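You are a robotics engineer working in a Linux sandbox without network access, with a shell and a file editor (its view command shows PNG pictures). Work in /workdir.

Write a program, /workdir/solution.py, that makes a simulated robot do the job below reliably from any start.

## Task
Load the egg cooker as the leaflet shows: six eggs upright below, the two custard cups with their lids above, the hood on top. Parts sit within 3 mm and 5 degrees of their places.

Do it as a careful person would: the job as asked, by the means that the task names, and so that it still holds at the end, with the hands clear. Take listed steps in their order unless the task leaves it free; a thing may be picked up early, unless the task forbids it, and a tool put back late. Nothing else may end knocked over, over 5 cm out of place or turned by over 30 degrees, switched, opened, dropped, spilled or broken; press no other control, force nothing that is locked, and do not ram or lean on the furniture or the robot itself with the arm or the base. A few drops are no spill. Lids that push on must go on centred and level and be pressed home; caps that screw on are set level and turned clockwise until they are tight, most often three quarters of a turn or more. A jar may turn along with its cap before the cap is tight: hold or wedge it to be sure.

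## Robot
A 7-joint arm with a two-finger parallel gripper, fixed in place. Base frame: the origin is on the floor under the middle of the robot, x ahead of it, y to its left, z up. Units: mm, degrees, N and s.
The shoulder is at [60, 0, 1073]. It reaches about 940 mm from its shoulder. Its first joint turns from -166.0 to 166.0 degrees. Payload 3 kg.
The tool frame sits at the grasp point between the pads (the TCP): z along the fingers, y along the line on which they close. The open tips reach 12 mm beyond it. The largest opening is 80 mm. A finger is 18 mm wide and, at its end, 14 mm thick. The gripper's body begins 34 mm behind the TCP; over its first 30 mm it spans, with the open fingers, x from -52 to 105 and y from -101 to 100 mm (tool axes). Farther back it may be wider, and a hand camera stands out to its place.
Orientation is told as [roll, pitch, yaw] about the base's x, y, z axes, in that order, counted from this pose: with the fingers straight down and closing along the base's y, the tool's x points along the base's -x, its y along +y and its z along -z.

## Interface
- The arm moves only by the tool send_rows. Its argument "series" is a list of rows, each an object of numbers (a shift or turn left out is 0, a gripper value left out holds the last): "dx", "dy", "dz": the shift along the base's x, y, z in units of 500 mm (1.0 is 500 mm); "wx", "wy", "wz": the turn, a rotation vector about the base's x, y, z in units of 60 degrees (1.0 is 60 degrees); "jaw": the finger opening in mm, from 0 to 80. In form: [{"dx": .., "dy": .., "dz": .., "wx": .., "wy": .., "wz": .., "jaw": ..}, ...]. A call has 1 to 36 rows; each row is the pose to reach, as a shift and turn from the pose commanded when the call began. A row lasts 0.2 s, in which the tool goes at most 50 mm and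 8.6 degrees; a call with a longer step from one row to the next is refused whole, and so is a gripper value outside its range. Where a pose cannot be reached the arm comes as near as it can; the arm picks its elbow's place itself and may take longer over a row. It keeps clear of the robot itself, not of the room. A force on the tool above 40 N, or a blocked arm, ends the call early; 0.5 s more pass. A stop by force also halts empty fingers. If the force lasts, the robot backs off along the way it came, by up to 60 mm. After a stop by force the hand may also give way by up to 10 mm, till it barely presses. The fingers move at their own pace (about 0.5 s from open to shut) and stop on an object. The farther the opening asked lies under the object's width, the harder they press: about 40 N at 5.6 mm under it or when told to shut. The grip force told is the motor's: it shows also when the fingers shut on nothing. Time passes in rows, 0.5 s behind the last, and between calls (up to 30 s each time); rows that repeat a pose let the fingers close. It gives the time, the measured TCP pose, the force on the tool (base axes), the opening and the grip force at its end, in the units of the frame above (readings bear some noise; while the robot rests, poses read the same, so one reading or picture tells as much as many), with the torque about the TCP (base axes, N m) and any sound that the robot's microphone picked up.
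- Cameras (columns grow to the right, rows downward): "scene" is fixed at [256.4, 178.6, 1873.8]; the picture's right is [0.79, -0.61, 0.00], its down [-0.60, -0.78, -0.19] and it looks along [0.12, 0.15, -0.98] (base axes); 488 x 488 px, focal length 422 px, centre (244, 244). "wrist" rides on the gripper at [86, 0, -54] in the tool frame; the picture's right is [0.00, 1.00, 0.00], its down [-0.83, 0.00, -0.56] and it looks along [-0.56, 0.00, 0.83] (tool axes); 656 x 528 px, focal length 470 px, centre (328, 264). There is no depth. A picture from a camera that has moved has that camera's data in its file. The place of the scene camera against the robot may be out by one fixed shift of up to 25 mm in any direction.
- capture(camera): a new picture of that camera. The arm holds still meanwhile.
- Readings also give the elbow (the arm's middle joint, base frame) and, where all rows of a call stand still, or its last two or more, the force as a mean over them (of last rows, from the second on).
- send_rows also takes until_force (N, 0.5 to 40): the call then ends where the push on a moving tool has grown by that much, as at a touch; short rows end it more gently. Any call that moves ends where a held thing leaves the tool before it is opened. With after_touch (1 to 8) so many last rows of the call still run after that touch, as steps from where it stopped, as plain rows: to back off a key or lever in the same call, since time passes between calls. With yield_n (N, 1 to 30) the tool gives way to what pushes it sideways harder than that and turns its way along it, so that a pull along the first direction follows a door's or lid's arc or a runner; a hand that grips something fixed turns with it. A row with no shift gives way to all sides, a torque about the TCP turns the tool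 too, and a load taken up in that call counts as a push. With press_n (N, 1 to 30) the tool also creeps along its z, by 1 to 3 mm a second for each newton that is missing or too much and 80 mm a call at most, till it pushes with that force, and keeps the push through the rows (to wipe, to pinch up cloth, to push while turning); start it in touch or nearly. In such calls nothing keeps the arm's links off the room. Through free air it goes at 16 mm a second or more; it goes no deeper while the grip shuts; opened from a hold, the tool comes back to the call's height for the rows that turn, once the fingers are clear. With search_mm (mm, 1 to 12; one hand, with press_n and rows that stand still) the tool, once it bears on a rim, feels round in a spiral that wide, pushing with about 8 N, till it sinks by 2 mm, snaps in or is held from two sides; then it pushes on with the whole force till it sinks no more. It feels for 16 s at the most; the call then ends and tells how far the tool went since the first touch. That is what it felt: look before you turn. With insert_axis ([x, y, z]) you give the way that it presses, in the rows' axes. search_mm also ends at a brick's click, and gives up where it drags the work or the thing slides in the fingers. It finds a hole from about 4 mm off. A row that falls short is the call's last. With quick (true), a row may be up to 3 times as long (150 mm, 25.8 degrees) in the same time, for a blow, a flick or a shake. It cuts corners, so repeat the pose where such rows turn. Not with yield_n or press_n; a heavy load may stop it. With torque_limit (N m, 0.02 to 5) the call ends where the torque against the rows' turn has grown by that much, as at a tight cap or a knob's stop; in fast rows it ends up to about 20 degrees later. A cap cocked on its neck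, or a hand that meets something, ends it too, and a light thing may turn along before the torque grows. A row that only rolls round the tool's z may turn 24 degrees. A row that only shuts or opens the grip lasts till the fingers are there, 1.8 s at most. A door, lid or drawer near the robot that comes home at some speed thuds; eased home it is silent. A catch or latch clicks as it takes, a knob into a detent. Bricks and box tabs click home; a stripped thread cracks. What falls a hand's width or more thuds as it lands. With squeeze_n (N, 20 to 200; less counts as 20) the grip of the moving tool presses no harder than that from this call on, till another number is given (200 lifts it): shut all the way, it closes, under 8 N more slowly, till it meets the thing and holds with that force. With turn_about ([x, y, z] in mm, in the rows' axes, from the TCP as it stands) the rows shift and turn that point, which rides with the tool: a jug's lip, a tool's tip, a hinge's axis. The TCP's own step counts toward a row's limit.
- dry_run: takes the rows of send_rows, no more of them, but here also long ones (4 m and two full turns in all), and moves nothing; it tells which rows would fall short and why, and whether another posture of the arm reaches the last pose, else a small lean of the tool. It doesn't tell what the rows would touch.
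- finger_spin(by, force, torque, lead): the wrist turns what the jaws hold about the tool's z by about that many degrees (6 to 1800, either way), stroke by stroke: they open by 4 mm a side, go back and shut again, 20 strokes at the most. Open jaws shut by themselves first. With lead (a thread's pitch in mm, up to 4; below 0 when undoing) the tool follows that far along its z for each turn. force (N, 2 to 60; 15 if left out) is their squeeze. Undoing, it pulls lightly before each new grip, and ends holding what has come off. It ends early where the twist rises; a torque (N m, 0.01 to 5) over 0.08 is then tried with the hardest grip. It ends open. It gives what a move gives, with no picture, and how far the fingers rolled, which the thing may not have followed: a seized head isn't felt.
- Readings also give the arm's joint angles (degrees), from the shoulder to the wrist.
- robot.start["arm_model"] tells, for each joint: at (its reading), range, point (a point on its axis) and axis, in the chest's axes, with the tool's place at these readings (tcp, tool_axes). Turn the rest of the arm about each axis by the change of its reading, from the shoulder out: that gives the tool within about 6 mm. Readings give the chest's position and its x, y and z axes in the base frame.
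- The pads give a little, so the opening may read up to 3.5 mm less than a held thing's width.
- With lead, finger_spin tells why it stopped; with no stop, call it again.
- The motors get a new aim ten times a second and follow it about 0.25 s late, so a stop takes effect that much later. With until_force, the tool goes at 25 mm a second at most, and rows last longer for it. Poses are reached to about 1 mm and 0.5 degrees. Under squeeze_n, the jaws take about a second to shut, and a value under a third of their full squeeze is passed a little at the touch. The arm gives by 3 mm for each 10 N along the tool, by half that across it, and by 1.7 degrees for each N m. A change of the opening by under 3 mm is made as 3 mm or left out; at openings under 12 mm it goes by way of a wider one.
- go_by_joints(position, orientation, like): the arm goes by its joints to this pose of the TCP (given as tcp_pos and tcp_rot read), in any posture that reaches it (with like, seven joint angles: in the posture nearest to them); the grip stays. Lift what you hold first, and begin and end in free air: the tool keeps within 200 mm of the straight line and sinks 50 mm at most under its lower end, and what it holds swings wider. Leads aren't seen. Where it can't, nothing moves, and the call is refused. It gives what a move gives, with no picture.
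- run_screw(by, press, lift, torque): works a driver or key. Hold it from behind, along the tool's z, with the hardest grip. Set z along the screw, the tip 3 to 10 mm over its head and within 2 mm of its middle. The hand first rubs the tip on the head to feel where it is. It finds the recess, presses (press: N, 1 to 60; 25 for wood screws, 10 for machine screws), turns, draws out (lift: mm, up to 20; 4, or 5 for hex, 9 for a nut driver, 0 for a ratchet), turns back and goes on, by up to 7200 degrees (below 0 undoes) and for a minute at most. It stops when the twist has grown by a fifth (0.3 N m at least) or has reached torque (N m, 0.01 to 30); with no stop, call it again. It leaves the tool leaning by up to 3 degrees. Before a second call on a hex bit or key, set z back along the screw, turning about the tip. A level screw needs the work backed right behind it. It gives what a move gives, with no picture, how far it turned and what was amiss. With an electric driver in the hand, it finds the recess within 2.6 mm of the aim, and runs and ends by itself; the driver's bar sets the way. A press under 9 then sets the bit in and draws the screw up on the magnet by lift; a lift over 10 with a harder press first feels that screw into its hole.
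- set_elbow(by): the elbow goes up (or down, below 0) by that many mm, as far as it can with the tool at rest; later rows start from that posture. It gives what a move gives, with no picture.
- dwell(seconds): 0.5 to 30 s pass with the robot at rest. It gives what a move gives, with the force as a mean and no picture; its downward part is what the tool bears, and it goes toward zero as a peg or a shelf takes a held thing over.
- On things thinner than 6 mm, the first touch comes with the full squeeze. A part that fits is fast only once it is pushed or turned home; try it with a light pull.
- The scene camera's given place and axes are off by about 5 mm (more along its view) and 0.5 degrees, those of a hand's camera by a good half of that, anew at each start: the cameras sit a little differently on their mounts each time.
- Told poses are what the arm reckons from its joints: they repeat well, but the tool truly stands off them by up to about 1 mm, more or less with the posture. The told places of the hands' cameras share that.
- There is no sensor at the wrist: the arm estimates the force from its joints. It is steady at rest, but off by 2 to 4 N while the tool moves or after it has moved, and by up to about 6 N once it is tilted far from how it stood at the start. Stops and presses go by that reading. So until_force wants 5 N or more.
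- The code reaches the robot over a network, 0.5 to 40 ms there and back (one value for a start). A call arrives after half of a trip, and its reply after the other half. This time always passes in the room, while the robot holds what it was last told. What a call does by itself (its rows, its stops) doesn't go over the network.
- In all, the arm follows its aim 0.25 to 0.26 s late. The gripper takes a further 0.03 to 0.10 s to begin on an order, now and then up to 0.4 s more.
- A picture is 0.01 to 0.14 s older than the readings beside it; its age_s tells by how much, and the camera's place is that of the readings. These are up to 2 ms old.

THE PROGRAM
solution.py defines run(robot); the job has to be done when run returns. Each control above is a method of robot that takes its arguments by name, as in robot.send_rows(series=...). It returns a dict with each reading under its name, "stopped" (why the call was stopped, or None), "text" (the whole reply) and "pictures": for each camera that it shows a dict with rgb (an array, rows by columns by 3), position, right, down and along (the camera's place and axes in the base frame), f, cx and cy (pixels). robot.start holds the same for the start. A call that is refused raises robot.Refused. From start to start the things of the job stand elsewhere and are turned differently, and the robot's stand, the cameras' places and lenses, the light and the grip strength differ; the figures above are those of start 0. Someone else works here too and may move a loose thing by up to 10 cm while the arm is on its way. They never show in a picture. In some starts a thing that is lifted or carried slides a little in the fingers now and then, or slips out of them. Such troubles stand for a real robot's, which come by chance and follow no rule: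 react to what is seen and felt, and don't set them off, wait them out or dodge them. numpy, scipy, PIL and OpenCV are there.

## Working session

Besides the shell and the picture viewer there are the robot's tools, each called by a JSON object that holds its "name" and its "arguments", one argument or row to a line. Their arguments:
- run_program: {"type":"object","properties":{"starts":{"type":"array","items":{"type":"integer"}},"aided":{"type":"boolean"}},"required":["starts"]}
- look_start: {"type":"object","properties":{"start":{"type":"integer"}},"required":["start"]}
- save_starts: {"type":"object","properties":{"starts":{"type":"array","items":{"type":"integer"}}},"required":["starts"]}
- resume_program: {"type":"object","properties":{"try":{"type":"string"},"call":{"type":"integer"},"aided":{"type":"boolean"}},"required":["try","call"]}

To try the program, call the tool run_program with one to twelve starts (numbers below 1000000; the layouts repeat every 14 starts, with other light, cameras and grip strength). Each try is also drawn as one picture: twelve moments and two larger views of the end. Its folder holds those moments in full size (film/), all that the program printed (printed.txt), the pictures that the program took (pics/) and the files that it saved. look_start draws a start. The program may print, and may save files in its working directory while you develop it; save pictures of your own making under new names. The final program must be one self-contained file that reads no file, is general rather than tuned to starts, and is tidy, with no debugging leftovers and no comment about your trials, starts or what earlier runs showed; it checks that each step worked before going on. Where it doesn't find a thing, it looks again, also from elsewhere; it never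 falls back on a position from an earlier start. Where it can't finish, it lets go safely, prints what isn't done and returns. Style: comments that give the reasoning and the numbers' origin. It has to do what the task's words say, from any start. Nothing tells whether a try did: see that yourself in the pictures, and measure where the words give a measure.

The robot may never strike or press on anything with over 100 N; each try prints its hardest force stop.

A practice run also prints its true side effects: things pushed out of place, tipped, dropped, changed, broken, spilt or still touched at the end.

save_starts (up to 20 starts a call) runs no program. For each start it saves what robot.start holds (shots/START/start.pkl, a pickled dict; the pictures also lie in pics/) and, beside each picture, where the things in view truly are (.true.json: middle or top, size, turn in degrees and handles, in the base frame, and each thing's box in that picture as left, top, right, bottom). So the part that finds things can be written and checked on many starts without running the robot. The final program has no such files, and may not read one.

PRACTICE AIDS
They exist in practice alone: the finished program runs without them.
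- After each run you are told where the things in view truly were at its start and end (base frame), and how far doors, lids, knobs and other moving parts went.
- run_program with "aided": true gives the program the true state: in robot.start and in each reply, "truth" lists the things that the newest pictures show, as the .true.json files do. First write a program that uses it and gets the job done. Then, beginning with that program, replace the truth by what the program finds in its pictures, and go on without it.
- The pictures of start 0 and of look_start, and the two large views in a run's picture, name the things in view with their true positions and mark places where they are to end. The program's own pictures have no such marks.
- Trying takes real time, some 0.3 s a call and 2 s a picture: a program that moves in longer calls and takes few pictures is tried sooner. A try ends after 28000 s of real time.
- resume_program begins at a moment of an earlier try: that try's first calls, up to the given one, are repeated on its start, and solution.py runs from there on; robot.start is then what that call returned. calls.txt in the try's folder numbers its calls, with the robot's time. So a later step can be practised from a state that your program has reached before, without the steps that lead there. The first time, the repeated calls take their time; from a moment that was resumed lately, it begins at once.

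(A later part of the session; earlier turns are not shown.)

```bash
cd /workdir && for s in 1002 1003 1006 1008; do echo "== $s"; cat runs/025_start$s/printed.txt; done; cat dev/mont.py
```

```text
== 1002
the rack was moved
the cooker is loaded
== 1003
the fingers missed the egg
the cooker is loaded
== 1006
the arm was stopped: stopped in row 7: the held thing left the tool; the commanded pose is now the measured one
the cooker is loaded
== 1008
the egg was moved
the cooker is loaded
import sys
from PIL import Image, ImageDraw
def mont(files,out,cols=3,scale=1.0,labels=None):
    ims=[Image.open(f).convert('RGB') if isinstance(f,str) else Image.fromarray(f) for f in files]
    w=int(max(i.width for i in ims)*scale);h=int(max(i.height for i in ims)*scale)
    rows=(len(ims)+cols-1)//cols
    M=Image.new('RGB',(w*cols,h*rows))
    for k,i in enumerate(ims):
        i=i.resize((int(i.width*scale),int(i.height*scale)),Image.LANCZOS)
        d=ImageDraw.Draw(i); d.text((3,3),labels[k] if labels else (files[k][-28:] if isinstance(files[k],str) else str(k)),fill=(255,255,0))
        M.paste(i,((k%cols)*w,(k//cols)*h))
    M.save(out)
if __name__=='__main__':
    mont(sys.argv[4:],sys.argv[1],int(sys.argv[2]),float(sys.argv[3]))
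```

```bash
cd /workdir && cat solution.py | sed -n 1,620p
```

```text
"""Loads the egg cooker in the leaflet's order: rack, six eggs, collar, shelf, two cups, two lids, hood.

Everything is found with the hand camera, by fitting the parts' outlines to its pictures.  Each part
is looked at just before it is gripped, carried clear of the others, set down by feel, and checked in
its place afterwards.  One that is not seated is taken up and set down again, and one that was moved
or has slipped is searched for.  Lengths are in mm and angles in degrees.
"""
import heapq
import itertools
from dataclasses import dataclass, field
from functools import cached_property, lru_cache

import cv2
import numpy as np
from scipy.ndimage import maximum_filter1d
from scipy.spatial.transform import Rotation


class Trouble(Exception):
    """A step went wrong; the caller looks again and tries anew."""


# ----------------------------------------------------------------------------------------------
# Poses (4 x 4 matrices)
# ----------------------------------------------------------------------------------------------

UP = np.array([0.0, 0.0, 1.0])
FINGERS_DOWN = np.diag([-1.0, 1.0, -1.0])  # the tool's axes at roll = pitch = yaw = 0


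def pose(place=(0, 0, 0), axes=np.eye(3)):
    frame = np.eye(4)
    frame[:3, :3], frame[:3, 3] = axes, place
    return frame


def spin(vector):
    """The rotation matrix of a rotation vector."""
    return cv2.Rodrigues(np.radians(np.array(vector, float)))[0]


def spin_of(axes):
    return Rotation.from_matrix(axes).as_rotvec(degrees=True)


def flat(x=0.0, y=0.0, z=0.0, yaw=0.0):
    return pose((x, y, z), spin((0, 0, yaw)))


def raised(frame, by):
    return flat(z=by) @ frame


def apply(frame, points):
    return np.asarray(points, float) @ frame[:3, :3].T + frame[:3, 3]


def inverse(frame):
    return pose(-frame[:3, 3] @ frame[:3, :3], frame[:3, :3].T)


def unit(vectors):
    return vectors / np.maximum(np.linalg.norm(vectors, axis=-1, keepdims=True), 1e-9)


def distance(a, b):
    return float(np.linalg.norm(a[:3, 3] - b[:3, 3]))


def angle(a, b):
    return float(np.degrees(np.arccos(np.clip(a @ b, -1, 1))))


def tilt(frame):
    return angle(frame[:3, 2], UP)


def heading(vector):
    return float(np.degrees(np.arctan2(vector[1], vector[0])))


def wrap(degrees, period=360.0):
    return (degrees + period / 2) % period - period / 2


def swing(a, b):
    """The shortest rotation that takes direction a to direction b."""
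    return spin(unit(np.cross(a, b)) * angle(a, b))


def tool_at(place, yaw, pitch=0.0):
    """A tool pose.  The camera looks toward `yaw`; a positive pitch lifts the camera's side."""
    return pose(place, spin((0, 0, yaw)) @ spin((0, pitch, 0)) @ FINGERS_DOWN)


def stance_of(tool):
    """A tool pose as [x, y, z, yaw, lean about x, lean about y], with the lean in the yawed frame.

    Paths are straight in these six numbers, so what is upright at both ends stays upright between.
    """
    turn = tool[:3, :3] @ FINGERS_DOWN
    lean = swing(UP, turn[:, 2])
    level = lean.T @ turn
    return np.r_[tool[:3, 3], heading(level[:, 0]), (spin_of(lean) @ level)[:2]]


def pose_of(stance):
    return pose(stance[:3], spin((0, 0, stance[3])) @ spin((stance[4], stance[5], 0)) @ FINGERS_DOWN)


# ----------------------------------------------------------------------------------------------
# The parts.  Each one's frame sits in the middle of its underside, with x along its long side.
# The sizes were taken off the parts with the hand camera.
# ----------------------------------------------------------------------------------------------

CAMERA_MOUNT = pose((86, 0, -54), spin(spin_of(np.array([[0, 1, 0], [-0.827, 0, -0.5623], [-0.5623, 0, 0.827]]).T)))
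# A finger seen from the camera's side, as (out from the pad's face, along the tool).
FINGER_OUTLINE = ((-3, 13.5), (15.5, 13.5), (-3, -10), (28, -30), (3, -45), (28, -45))

PLATE = 4.0  # thickness of the rack and the shelf
RACK_HOLES = [(x, y) for x in (0, -62, 62) for y in (31, -31)]  # the egg tray has the same pattern
HOLE_RADIUS = 18.0
EGG_WAIST, EGG_LENGTH = 26.4, 56.5  # the waist is the widest level, counted from the blunt end

TRAY_TOP = 17.0
LEAFLET_HALF, LEAFLET_HEIGHT, LEAFLET_LEAN = 210.0, 310.0, 0.36  # it leans back by so many mm for each mm up

MIDDLE = dict(cooker=55.0, rack=PLATE, shelf=PLATE, egg=EGG_WAIST, cup=36.0, lid=7.0, collar=50.0, hood=70.0,
              tray=TRAY_TOP, leaflet=0.0)


@dataclass
class Edge:
    """Points on an outline.  Each normal stands square to the line of sight and points off the material."""
    points: np.ndarray
    normals: np.ndarray
    channel: str
    smear: float = 1.5  # pixels along the outline to average over


def rectangle(half_x, half_y, corner=4.0, spacing=6.0):
    """Points on the straight stretches of a rectangle's sides, and their outward directions."""
    points, outward = [], []
    for axis, length, offset in ((0, half_x, half_y), (1, half_y, half_x)):
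        along = np.linspace(corner - length, length - corner, int(2 * (length - corner) / spacing) + 1)
        for side in (-1, 1):
            normal = np.eye(3)[1 - axis] * side
            points.append(np.outer(along, np.eye(3)[axis]) + offset * normal)
            outward.append(np.tile(normal, (len(along), 1)))
    return np.vstack(points), np.vstack(outward)


def circles(middles, radius, count):
    turns = np.arange(count) * 2 * np.pi / count
    outward = np.column_stack([np.cos(turns), np.sin(turns), np.zeros(count)])
    points = [outward * radius + (x, y, 0) for x, y in middles]
    return np.vstack(points), np.tile(outward, (len(middles), 1))


def level_edge(eye, curve, z, channel, outside=1, facing=None, smear=1.5):
    """A level curve as an edge.  `outside` is 1 if the material lies within the curve, else -1.

    `facing` keeps the stretches where the camera stands outward (True) or inward (False) of it.
    """
    points, outward = curve[0] + (0, 0, z), curve[1]
    keep = slice(None) if facing is None else (((eye - points) * outward).sum(axis=1) > 0) == facing
    points, outward = points[keep], outward[keep]
    normals = unit(np.cross(np.cross(UP, outward), eye - points)) * outside
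    return Edge(points, normals, channel, smear)


def round_silhouette(eye, profile, channel, count=72):
    """The outline of a convex turned body with this (radius, height) profile."""
    sight = unit(np.array([0, 0, profile[:, 1].mean()]) - eye)
    across = circles([(0, 0)], 1, count)[1] @ swing(UP, -sight).T
    normals = across
    for _ in range(3):
        sideways = np.hypot(normals[:, 0], normals[:, 1])
        radius, height = profile[(np.column_stack([sideways, normals[:, 2]]) @ profile.T).argmax(axis=1)].T
        points = np.column_stack([unit(normals[:, :2]) * radius[:, None], height])
        slope = ((points - eye) * across).sum(axis=1) / ((points - eye) @ sight)
        normals = unit(across - slope[:, None] * sight)
    return Edge(points, normals, channel)


def grip_silhouette(eye, half_x, half_y, foot, top, rounding):
    """The outline of a green tab or handle: a box with rounded edges."""
    middle = np.array([0, 0, (foot + top) / 2])
    half = np.array([half_x, half_y, (top - foot) / 2]) - rounding
    points, normals = [], []
    for axis, one, other in itertools.product(range(3), (-1, 1), (-1, 1)):
        first, second = np.eye(3)[axis - 1] * one, np.eye(3)[axis - 2] * other
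        corner = middle + (first + second) * half
        if ((eye - corner) @ first) * ((eye - corner) @ second) < 0 and half[axis] > 4 and (first + second)[2] >= 0:
            line = corner + np.outer(np.linspace(-0.85, 0.85, int(half[axis] / 1.5)) * half[axis], np.eye(3)[axis])
            normal = unit(np.cross(np.eye(3)[axis], eye - corner))
            normal *= np.sign(normal @ (first + second))
            points.append(line + rounding * normal)
            normals.append(np.tile(normal, (len(line), 1)))
    return Edge(np.vstack(points + [np.zeros((0, 3))]), np.vstack(normals + [np.zeros((0, 3))]), "green")


def plate_edges(eye, curve, outside):
    """The top edge of a plate, left out where the plate's side shows next to it and blurs it."""
    edge = level_edge(eye, curve, PLATE, "white", outside)
    sight = eye - edge.points
    side_shown = PLATE * outside * (sight * curve[1]).sum(axis=1) / (sight ** 2).sum(axis=1)
    keep = side_shown < 0.002  # about a pixel
    return Edge(edge.points[keep], edge.normals[keep], "white")


def egg_profile():
    """(radius, height) from the blunt end up.  The series gives the shell's reach from its middle in each direction."""
    turns, orders = np.linspace(0, np.pi, 361), np.arange(6)
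    terms = np.array([25.1, 0.33, 3.53, -0.53, -0.21, -0.06])
    reach, slope = np.cos(np.outer(turns, orders)) @ terms, -np.sin(np.outer(turns, orders)) @ (terms * orders)
    return np.column_stack([reach * np.sin(turns) + slope * np.cos(turns),
                            28 - reach * np.cos(turns) + slope * np.sin(turns)])


EGG_PROFILE = egg_profile()
CUP_PROFILE = np.array([(22.0, 0.0), (26.0, 10.0), (28.0, 40.0)])
LID_PROFILE = np.array([(28.5, 6.2), (28.5, 8.4)])


def cooker_outline(eye):
    return [level_edge(eye, rectangle(102, 70, 14), 52, "green", -1, facing=False),
            level_edge(eye, rectangle(107, 75, 14), 60, "green", facing=False),
            level_edge(eye, rectangle(107, 75, 14), 52, "green", facing=True)]


def rack_outline(eye):
    return [plate_edges(eye, rectangle(95, 63), 1), plate_edges(eye, circles(RACK_HOLES, HOLE_RADIUS, 20), -1),
            grip_silhouette(eye, 14, 3, PLATE, 42, 1.5)]


def shelf_outline(eye):
    vents = [(x, y) for x in (-80, -26, 26, 80) for y in (-44, 44)]
    return [plate_edges(eye, rectangle(97, 65), 1), plate_edges(eye, circles(vents, 5, 10), -1),
            grip_silhouette(eye, 14, 3, PLATE, 36, 1.5)]


def collar_outline(eye):
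    """A wall 3 mm thick and 63 high, with a ledge 6 mm wide round its inside from 49 to 52 mm."""
    edges = ((0, 63, 1, False), (3, 52, 1, False), (9, 49, -1, False), (3, 0, -1, False),
             (9, 52, -1, True), (3, 49, 1, True), (0, 0, 1, True))
    return [level_edge(eye, rectangle(101 - inset, 69 - inset, 14, 9), z, "glass", outside, facing, 6)
            for inset, z, outside, facing in edges]


def hood_outline(eye):
    return [level_edge(eye, rectangle(97, 65, 14), 68.5, "glass", smear=6), grip_silhouette(eye, 25, 7, 70.5, 91, 3)]


def leaflet_outline(eye):
    """Its foot, and the lower part of its sides, where the table is behind them."""
    foot = np.outer(np.linspace(-0.95, 0.95, 30), (LEAFLET_HALF, 0, 0))
    edges = [level_edge(eye, (foot, np.tile((0.0, -1.0, 0.0), (len(foot), 1))), 0, "white")]
    rising = np.array([0, LEAFLET_LEAN, 1])
    for side in (-1, 1):
        points = np.outer(np.linspace(5, 80, 15), rising) + (side * LEAFLET_HALF, 0, 0)
        edges.append(Edge(points, side * unit(np.cross(rising, eye - points)), "white"))
    return edges


OUTLINES = dict(
    cooker=cooker_outline, rack=rack_outline, shelf=shelf_outline, collar=collar_outline, hood=hood_outline,
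    egg=lambda eye: [round_silhouette(eye, EGG_PROFILE, "shell", 96)],
    cup=lambda eye: [round_silhouette(eye, CUP_PROFILE, "blue")],
    lid=lambda eye: [round_silhouette(eye, LID_PROFILE, "blue")],
    tray=lambda eye: [level_edge(eye, circles(RACK_HOLES, HOLE_RADIUS, 20), TRAY_TOP, "dark")],
    leaflet=leaflet_outline,
)


# ----------------------------------------------------------------------------------------------
# Pictures, and fitting outlines to them
# ----------------------------------------------------------------------------------------------

@dataclass
class Eye:
    """What all pictures of the hand camera share: the error of its mount and its colour cast."""
    fix: np.ndarray = field(default_factory=pose)
    cast: np.ndarray = field(default_factory=lambda: np.zeros(3))  # in warmth, hue and light

    def balance(self, views):
        """Takes the cast from the wooden table top, by far the largest warm thing in view."""
        colours = np.vstack([np.dstack(view.logs)[::6, ::6].reshape(-1, 3) for view in views])
        warm = np.percentile(colours[:, 0], 95)
        wood = (np.abs(colours[:, 0] - warm + 0.05) < 0.13) & (np.abs(colours[:, 1]) < 0.1)
        self.cast = np.median(colours[wood], axis=0) - (0.5, 0, 0)


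class View:
    """One picture, with its colours split into channels that each make one material stand out.

    The channels are logarithms of colour ratios, so shade and exposure drop out of them.  Against
    white plastic, wood and egg shell have a warmth of 0.5, custard 0.9 and the blue glaze -0.65.
    The hue is what is left of green once warmth is taken out: 0 for white, grey and wood, 0.45 for
    the green plastic, 0.23 for custard and -0.04 for egg shell.
    """

    def __init__(self, picture, tool, gap, eye):
        # The camera's place is taken from the tool's reading, so that seeing and moving share its error.
        axes = np.column_stack([picture["right"], picture["down"], picture["along"]])
        self.told = pose((tool @ CAMERA_MOUNT)[:3, 3], spin(spin_of(axes)))
        self.eye = eye
        self.cooker = None  # its pose, once it is known
        self.focal = picture["f"]
        self.middle = np.array([picture["cx"], picture["cy"]]) - 0.5
        self.rgb = cv2.GaussianBlur(picture["rgb"].astype(np.int16) * 64, (0, 0), 0.6)  # in 64ths of a level
        self.size = np.array(self.rgb.shape[1::-1])
        self.open = np.zeros(self.rgb.shape[:2], np.uint8)  # 255 on the room, 0 on the fingers and the picture's border
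        self.open[3:-3, 3:-3] = 255
        for side in (-1, 1):
            corners = [(x, side * (gap / 2 + y), z) for x in (-11, 11) for y, z in FINGER_OUTLINE]
            pixels, _ = self.project(corners, CAMERA_MOUNT @ eye.fix)
            cv2.fillConvexPoly(self.open, cv2.convexHull(pixels.astype(np.int32)), 0)

    @property
    def camera(self):
        return self.told @ self.eye.fix

    def project(self, points, camera=None):
        """Pixels and depths."""
        local = apply(inverse(self.camera if camera is None else camera), points)
        depth = np.maximum(local[..., 2], 1e-3)
        return local[..., :2] / depth[..., None] * self.focal + self.middle, depth

    def on_level(self, pixels, z):
        """Where the rays through these pixels meet the height z."""
        pixels = (np.asarray(pixels, float) - self.middle) / self.focal
        rays = np.concatenate([pixels, np.ones_like(pixels[..., :1])], axis=-1) @ self.camera[:3, :3].T
        return self.camera[:3, 3] + rays * (z - self.camera[2, 3]) / np.minimum(rays[..., 2:], -1e-3)

    def sample(self, image, pixels):
        pixels = np.asarray(pixels, np.float32)
        grid = pixels.reshape(-1, pixels.shape[-2], 2)
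        return cv2.remap(image, grid, None, cv2.INTER_LINEAR).reshape(pixels.shape[:-1] + image.shape[2:])

    def shows(self, points):
        """Which of these points lie in the picture and not behind a finger."""
        pixels, _ = self.project(np.atleast_2d(points))
        return self.sample(self.open, np.clip(pixels, -1, self.size)) > 252

    @lru_cache(maxsize=36)  # all channels of all pictures would fill hundreds of megabytes
    def channel(self, name):
        return getattr(self, name)

    @property
    @lru_cache(maxsize=1)
    def logs(self):
        colours = self.rgb / np.float32(64) + 2
        red, green, blue = np.log(colours).transpose(2, 0, 1)
        return red - blue, green - red + 0.42 * (red - blue), np.log(colours @ np.full(3, 1 / 3, np.float32))

    @property
    def warmth(self):
        return self.logs[0] - np.float32(self.eye.cast[0])

    @property
    def hue(self):
        return self.logs[1] - np.float32(self.eye.cast[1])

    @property
    def light(self):
        """0 on the table top, about -0.7 on the board and 0.6 on white plastic."""
        return self.logs[2] - np.float32(self.eye.cast[2])

    # Each of the following rises by about 1 from the surroundings to the material named.

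    @property
    def white(self):
        return np.clip(np.minimum((0.45 - self.warmth) / 0.25, (self.light + 0.45) / 0.7), 0, 1)

    @property
    def dark(self):
        return -cv2.GaussianBlur(self.light, (0, 0), 0.6) / 0.35

    @property
    def socket(self):
        """The tray's holes, which are darker than the board, or eggs in their place."""
        return np.maximum(self.shell, np.clip((-0.72 - self.light) / 0.22, 0, 1))

    @property
    def green(self):
        return np.clip((self.hue - 0.6 * np.maximum(self.warmth - 0.5, 0)) / 0.4, 0, 1.2)

    @property
    def blue(self):
        return np.clip(-self.warmth / 0.45, -0.15, 1)

    @property
    def custard(self):
        return np.clip(np.minimum(self.warmth / 0.7, self.hue / 0.15), 0, 1)

    @property
    def shell(self):
        """Wood in the shade has nearly the egg's hue, but it is darker and less warm.

        Within the cooker's rim there is no wood, but the green tab tints the eggs, so more hue is allowed there.
        """
        redness = 0.04 * np.clip(self.light, -0.4, 0.4) + 0.08 * (self.warmth - 0.5) - self.hue
        if self.cooker is not None:
            pixels, depth = self.project(apply(self.cooker, rectangle(104, 72)[0] + (0, 0, 60)))
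            if depth.min() > 10:
                redness += 0.1 * cv2.fillConvexPoly(np.zeros_like(redness), cv2.convexHull(pixels.astype(np.int32)), 1)
        return np.clip(np.minimum(self.warmth / 0.4, (cv2.GaussianBlur(redness, (0, 0), 1.0) - 0.005) / 0.03), 0, 1)

    @property
    def glass(self):
        """The clear parts grey the wood behind them, add a trace of green to the board, and cool what is white."""
        on_wood = np.clip(self.warmth / 0.3, 0, 1)
        coolest = np.where(self.light > 0, np.float32(-0.15), np.float32(0.1))
        return (1 - on_wood) * self.hue / 0.03 - np.maximum(self.warmth, coolest) / 0.12

    @property
    def streak(self):
        """Narrow bands of more glass than beside them, such as the collar's ledge."""
        glass = cv2.GaussianBlur(self.glass, (0, 0), 1.0)
        width = 15
        disc = cv2.getStructuringElement(cv2.MORPH_ELLIPSE, (width, width))
        plain = cv2.erode(((self.warmth > -0.15) & (self.hue < 0.09)).astype(np.float32), np.ones((7, 7)))
        return np.clip(cv2.morphologyEx(glass, cv2.MORPH_TOPHAT, disc), 0, 1) * plain


@dataclass
class Marks:
    """The edges found in one picture: for each, a point of the part and its line in the picture."""
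    points: np.ndarray
    lines: np.ndarray  # (a, b, c): a camera point (x, y, z) is (a x + b y) / z + c pixels off the line
    weights: np.ndarray
    sought: int


def find_edges(view, edge, frame, reach):
    """Searches across one outline of a part, up to `reach` mm either way, for a drop in its channel."""
    points = apply(frame, edge.points)
    shown = view.shows(points)
    pixels, depth = view.project(points[shown])
    if not len(pixels):
        return Marks(np.zeros((0, 3)), np.zeros((0, 3)), np.zeros(0), 0)
    across = unit((edge.normals[shown] @ frame[:3, :3].T @ view.camera[:3, :3])[:, :2])
    span = float(np.clip(reach * view.focal / np.median(depth), 2.0, 45.0))
    offsets = np.arange(-np.ceil(span) - 4, np.ceil(span) + 4.1, 0.5)
    spots = pixels[:, None] + offsets[:, None] * across[:, None]
    along = across[:, None, ::-1] * (1, -1)

    def drops(image):
        """The fall over 3 pixels, which spans the blur of the softest lens."""
        profile = np.mean([view.sample(image, spots + shift * along)
                           for shift in np.arange(-edge.smear, edge.smear + 0.1, 1.5)], axis=0)
        return profile[:, :-6] - profile[:, 6:]

    free = view.sample(view.open, spots) > 252
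    drop, offsets = drops(view.channel(edge.channel)), offsets[3:-3]
    peak = (drop[:, 5:-5] >= np.maximum(drop[:, 4:-6], drop[:, 6:-4])) & free[:, 4:-12] & free[:, 12:-4]
    merit = np.where(peak, np.minimum(drop[:, 5:-5], 0.8) * np.exp(-0.5 * (offsets[5:-5] / span) ** 2), 0)
    each, best = np.arange(len(pixels)), merit.argmax(axis=1) + 5
    strength = drop[each, best] * (merit.max(axis=1) > 0)
    if edge.channel != "glass":
        # Colour ratios put an edge too far toward its darker side, so it is placed by the colours themselves.
        colours = drops(view.rgb)
        drop = (colours * unit(colours[each, best])[:, None]).sum(axis=2)
        best = best - 4 + drop[each[:, None], best[:, None] + np.arange(-4, 5)].argmax(axis=1)
    before, here, after = (drop[each, best + step] for step in (-1, 0, 1))
    offset = offsets[best] + 0.25 * np.clip((after - before) / np.maximum(2 * here - before - after, 1e-3), -1, 1)
    found = pixels + offset[:, None] * across
    lines = np.column_stack([view.focal * across, ((view.middle - found) * across).sum(axis=1)])
    good = strength > 0.18
    return Marks(edge.points[shown][good], lines[good], np.minimum(strength[good] / 0.6, 1), len(pixels))


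def measure(view, kind, frame, reach):
    eye = apply(inverse(frame), view.camera[:3, 3])
    parts = [find_edges(view, edge, frame, reach) for edge in OUTLINES[kind](eye) if len(edge.points)]
    return Marks(*(np.concatenate([getattr(part, name) for part in parts]) for name in ("points", "lines", "weights")),
                 sum(part.sought for part in parts))


@dataclass
class Fit:
    pose: np.ndarray
    agree: np.ndarray  # per view: how many points of the outline have a clear edge within a pixel or so
    sought: np.ndarray  # per view: how many are in the picture

    @property
    def score(self):
        return self.agree.sum() / max(self.sought.sum(), 25)


def fit_together(kinds, guesses, views, reach, doubt, calibrate=False):
    """The poses that lay the parts' outlines on the pictures' edges, by robust least squares.

    `reach` is how far off the guesses may be, and `doubt` how firmly they are held where the
    pictures say little: mm along, then degrees about, the axes of the frame that the views are in.
    Each view may slip by 0.3 mm, as the arm's told pose errs a little differently from place to
    place.  With `calibrate`, the camera's mount is corrected too; it is told to some 4 mm and 0.4 degrees.
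    """
    def offset(frame, guess, pivot):
        return np.r_[apply(frame, pivot) - apply(guess, pivot), np.radians(spin_of(frame[:3, :3] @ guess[:3, :3].T))]

    eye, frames = views[0].eye, list(guesses)
    pivots = [(0, 0, MIDDLE[kind]) for kind in kinds]
    slips = np.zeros((len(views), 3))
    stiffness = 1 / np.r_[np.full(3, 4.0), np.radians(np.full(3, 0.4)), np.full(slips.size, 0.3),
                          np.tile(np.r_[doubt[:3], np.radians(doubt[3:])], len(kinds))] ** 2
    first_part = 6 + slips.size
    free = slice(0 if calibrate else 6, None)
    for span in [reach, *(span for span in (12.0, 8.0, 5.0, 3.0, 2.0) if span <= reach), 1.2, 1.2]:
        found, equations = [], []
        for part, index in np.ndindex(len(kinds), len(views)):
            view, marks = views[index], measure(views[index], kinds[part], frames[part], span)
            points = apply(frames[part], marks.points)
            local = apply(inverse(view.camera), points) + slips[index]
            slope = marks.lines / local[:, 2:]
            shift = slope @ view.camera[:3, :3].T
            rows = np.zeros((len(points), len(stiffness)))
            rows[:, np.r_[0:6, 6 + 3 * index + np.arange(3), first_part + 6 * part + np.arange(6)]] = np.hstack(
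                [-slope, np.cross(slope, local), slope, shift, np.cross(points - apply(frames[part], pivots[part]), shift)])
            found.append(marks)
            equations.append((rows, (slope * local).sum(axis=1), marks.weights, view.focal / local[:, 2]))
        rows, misses, strengths, pixels_per_mm = map(np.concatenate, zip(*equations))
        drift = np.r_[offset(eye.fix, pose(), (0, 0, 0)), slips.ravel(), *map(offset, frames, guesses, pivots)]
        change = np.zeros(len(stiffness))
        for _ in range(4):  # edges that miss by much belong to something else, and count for less each time
            weights = strengths / (1 + ((misses + rows @ change) / np.maximum(0.3 * span * pixels_per_mm, 0.6)) ** 2) ** 2
            system = np.diag(stiffness) + rows.T @ (rows * weights[:, None])
            pull = -stiffness * drift - rows.T @ (weights * misses)
            change[free] = np.linalg.solve(system[free, free], pull[free])
        eye.fix = eye.fix @ pose(change[:3], spin(np.degrees(change[3:6])))
        slips += change[6:first_part].reshape(-1, 3)
        for part, step in enumerate(change[first_part:].reshape(-1, 6)):
            centre, turn = apply(frames[part], pivots[part]), spin(np.degrees(step[3:]))
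            frames[part] = pose(centre + step[:3] - turn @ centre, turn) @ frames[part]
    agree = [strengths @ np.exp(-0.5 * ((misses + rows @ change) / np.maximum(0.35 * pixels_per_mm, 0.7)) ** 2)
             for rows, misses, strengths, pixels_per_mm in equations]
    counts = np.reshape([agree, [marks.sought for marks in found]], (2, len(kinds), len(views)))
    return list(map(Fit, frames, *counts))


def fit(kind, guess, views, reach, doubt):
    return fit_together([kind], [guess], views, reach, doubt)[0]


# ----------------------------------------------------------------------------------------------
# Finding things: a stencil is slid over a plan view, and its best places are tried by a fit
# ----------------------------------------------------------------------------------------------

CELL = 3.0  # mm to a cell of a plan view


def beyond_box(x, y, half_x, half_y):
    """How far points lie outside a rectangle (below 0 inside it)."""
    return np.maximum(np.abs(x) - half_x, np.abs(y) - half_y)


def from_holes(x, y):
    return np.min([np.hypot(x - hole_x, y - hole_y) for hole_x, hole_y in RACK_HOLES], axis=0)


def band(offset, width, margin):
    """Material where `offset` is within `width` of 0, and none for `margin` farther on both sides."""
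    return np.abs(offset) < width, np.abs(offset) < width + margin


def patch(offset, margin):
    """Material where `offset` is below 0, and none for `margin` round it."""
    return offset < 0, offset < margin


def rack_plate(x, y):
    return patch(np.maximum(beyond_box(x, y, 95, 63), HOLE_RADIUS - from_holes(x, y)), 18)


def leaflet_corners(x, y):
    """The two corners of its foot; a straight edge alone could be the table's."""
    return beyond_box(x, y - 10, LEAFLET_HALF, 10) < 0, beyond_box(np.abs(x) - LEAFLET_HALF + 20, y - 4, 60, 16) < 0


@dataclass
class Stencil:
    channel: str
    height: float  # of the feature, over the thing's underside
    shape: callable  # (x, y) -> where the channel is high, and where it counts at all
    radius: float
    period: float  # the turn after which it looks the same; 0 if it is round
    least: float  # contrast that is worth a fit


STENCILS = dict(
    cooker=Stencil("green", 58, lambda x, y: band(beyond_box(x, y, 104.5, 72.5), 4, 8), 150, 180, 0.2),
    rack=Stencil("white", PLATE, rack_plate, 140, 180, 0.4),
    shelf=Stencil("white", PLATE, lambda x, y: patch(beyond_box(x, y, 97, 65), 8), 135, 180, 0.4),
    hood=Stencil("green", 82, lambda x, y: patch(beyond_box(x, y, 26, 8), 14), 48, 180, 0.4),
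    leaflet=Stencil("white", 0, leaflet_corners, 255, 360, 0.3),
    tray=Stencil("socket", 22, lambda x, y: patch(from_holes(x, y) - HOLE_RADIUS, 14), 105, 180, 0.35),
    cup=Stencil("custard", 34, lambda x, y: patch(np.hypot(x, y) - 22, 12), 36, 0, 0.3),
    lid=Stencil("blue", 6, lambda x, y: patch(np.hypot(x, y) - 27, 9), 39, 0, 0.2),
    egg=Stencil("shell", 24, lambda x, y: patch(np.hypot(x, y) - 21, 14), 36, 0, 0.25),
    collar=Stencil("streak", 51, lambda x, y: band(beyond_box(x, y, 95, 63), 4, 8), 140, 180, 0.1),
)


def plan_view(views, channel, z):
    """A channel laid out on the level z, as a mean over the views, and the place of its first cell."""
    spots = np.vstack([view.on_level([(0, 0), view.size * (1, 0), view.size * (0, 1), view.size], z) for view in views])
    places = np.array([view.camera[:3, 3] for view in views])
    low = np.maximum(spots.min(axis=0), places.min(axis=0) - 600)
    high = np.minimum(spots.max(axis=0), places.max(axis=0) + 600)
    points = np.dstack(np.meshgrid(np.arange(low[0], high[0], CELL), np.arange(low[1], high[1], CELL), z))
    total, weight = 0, 1e-6
    for view in views:
        pixels, depth = view.project(points)
        pixels = np.clip(pixels, -2, view.size + 1)
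        steepness = unit(view.camera[:3, 3] - points)[..., 2]
        share = view.sample(view.open, pixels) / 255 * steepness ** 6
        total += share * view.sample(cv2.GaussianBlur(view.channel(channel), (0, 0), 1.0), pixels)
        weight += share
    return np.where(weight > 0.01, total / weight, np.nan).astype(np.float32), points[0, 0]
```

```bash
cd /workdir && cut -c1-200 runs/025_start1000/calls.txt | sed -n 160,260p
```

```text
160 372.1 s capture
161 376.2 s send_rows
162 376.3 s capture
163 379.8 s send_rows
164 383.9 s send_rows
165 383.9 s capture
166 385.1 s send_rows
167 388.6 s send_rows
168 390.1 s send_rows
169 391.9 s send_rows
170 396.7 s send_rows
171 397.8 s send_rows
172 399.3 s send_rows
173 403.5 s send_rows
174 404.6 s send_rows
175 406.5 s send_rows
176 407.5 s set_elbow
177 411.7 s send_rows
178 411.7 s capture
179 415.5 s send_rows
180 415.5 s capture
181 417.0 s send_rows
182 417.1 s capture
183 421.2 s send_rows
184 421.2 s capture
185 426.0 s send_rows
186 426.0 s capture
187 427.2 s send_rows
188 430.7 s send_rows
189 432.2 s send_rows
190 434.1 s send_rows
191 439.0 s send_rows
192 442.1 s send_rows
193 443.6 s send_rows
194 448.0 s send_rows
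195 449.1 s send_rows
196 451.1 s send_rows
197 453.6 s send_rows
198 453.6 s capture
199 457.4 s send_rows
200 457.4 s capture
201 462.9 s send_rows
202 462.9 s capture
203 466.8 s send_rows
204 466.9 s capture
205 472.4 s send_rows
206 472.4 s capture
207 473.6 s send_rows
208 477.4 s send_rows
209 478.5 s send_rows
210 480.3 s send_rows
211 485.0 s send_rows
212 488.1 s send_rows
213 490.9 s send_rows
214 495.5 s send_rows
215 496.6 s send_rows
216 498.5 s send_rows
217 502.9 s send_rows
218 506.0 s send_rows
219 506.1 s capture
220 509.9 s send_rows
221 509.9 s capture
222 515.1 s send_rows
223 515.1 s capture
224 519.1 s send_rows
225 519.1 s capture
226 522.9 s send_rows
227 522.9 s capture
228 524.1 s send_rows
229 527.8 s send_rows
230 529.0 s send_rows
231 530.7 s send_rows
232 535.4 s send_rows
233 536.8 s send_rows
234 538.1 s send_rows
235 542.5 s send_rows
236 543.4 s send_rows
237 545.3 s send_rows
238 548.9 s send_rows
239 548.9 s capture
240 552.7 s send_rows
241 552.8 s capture
242 556.5 s send_rows
243 556.5 s capture
244 560.7 s send_rows
245 560.8 s capture
246 567.4 s send_rows
247 567.4 s capture
248 568.6 s send_rows
249 572.1 s send_rows
250 573.2 s send_rows
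251 575.1 s send_rows
252 580.2 s send_rows
253 584.3 s send_rows
254 586.4 s send_rows
255 590.8 s send_rows
256 591.9 s send_rows
257 593.8 s send_rows
258 594.9 s set_elbow
259 598.7 s send_rows
260 601.6 s send_rows
```

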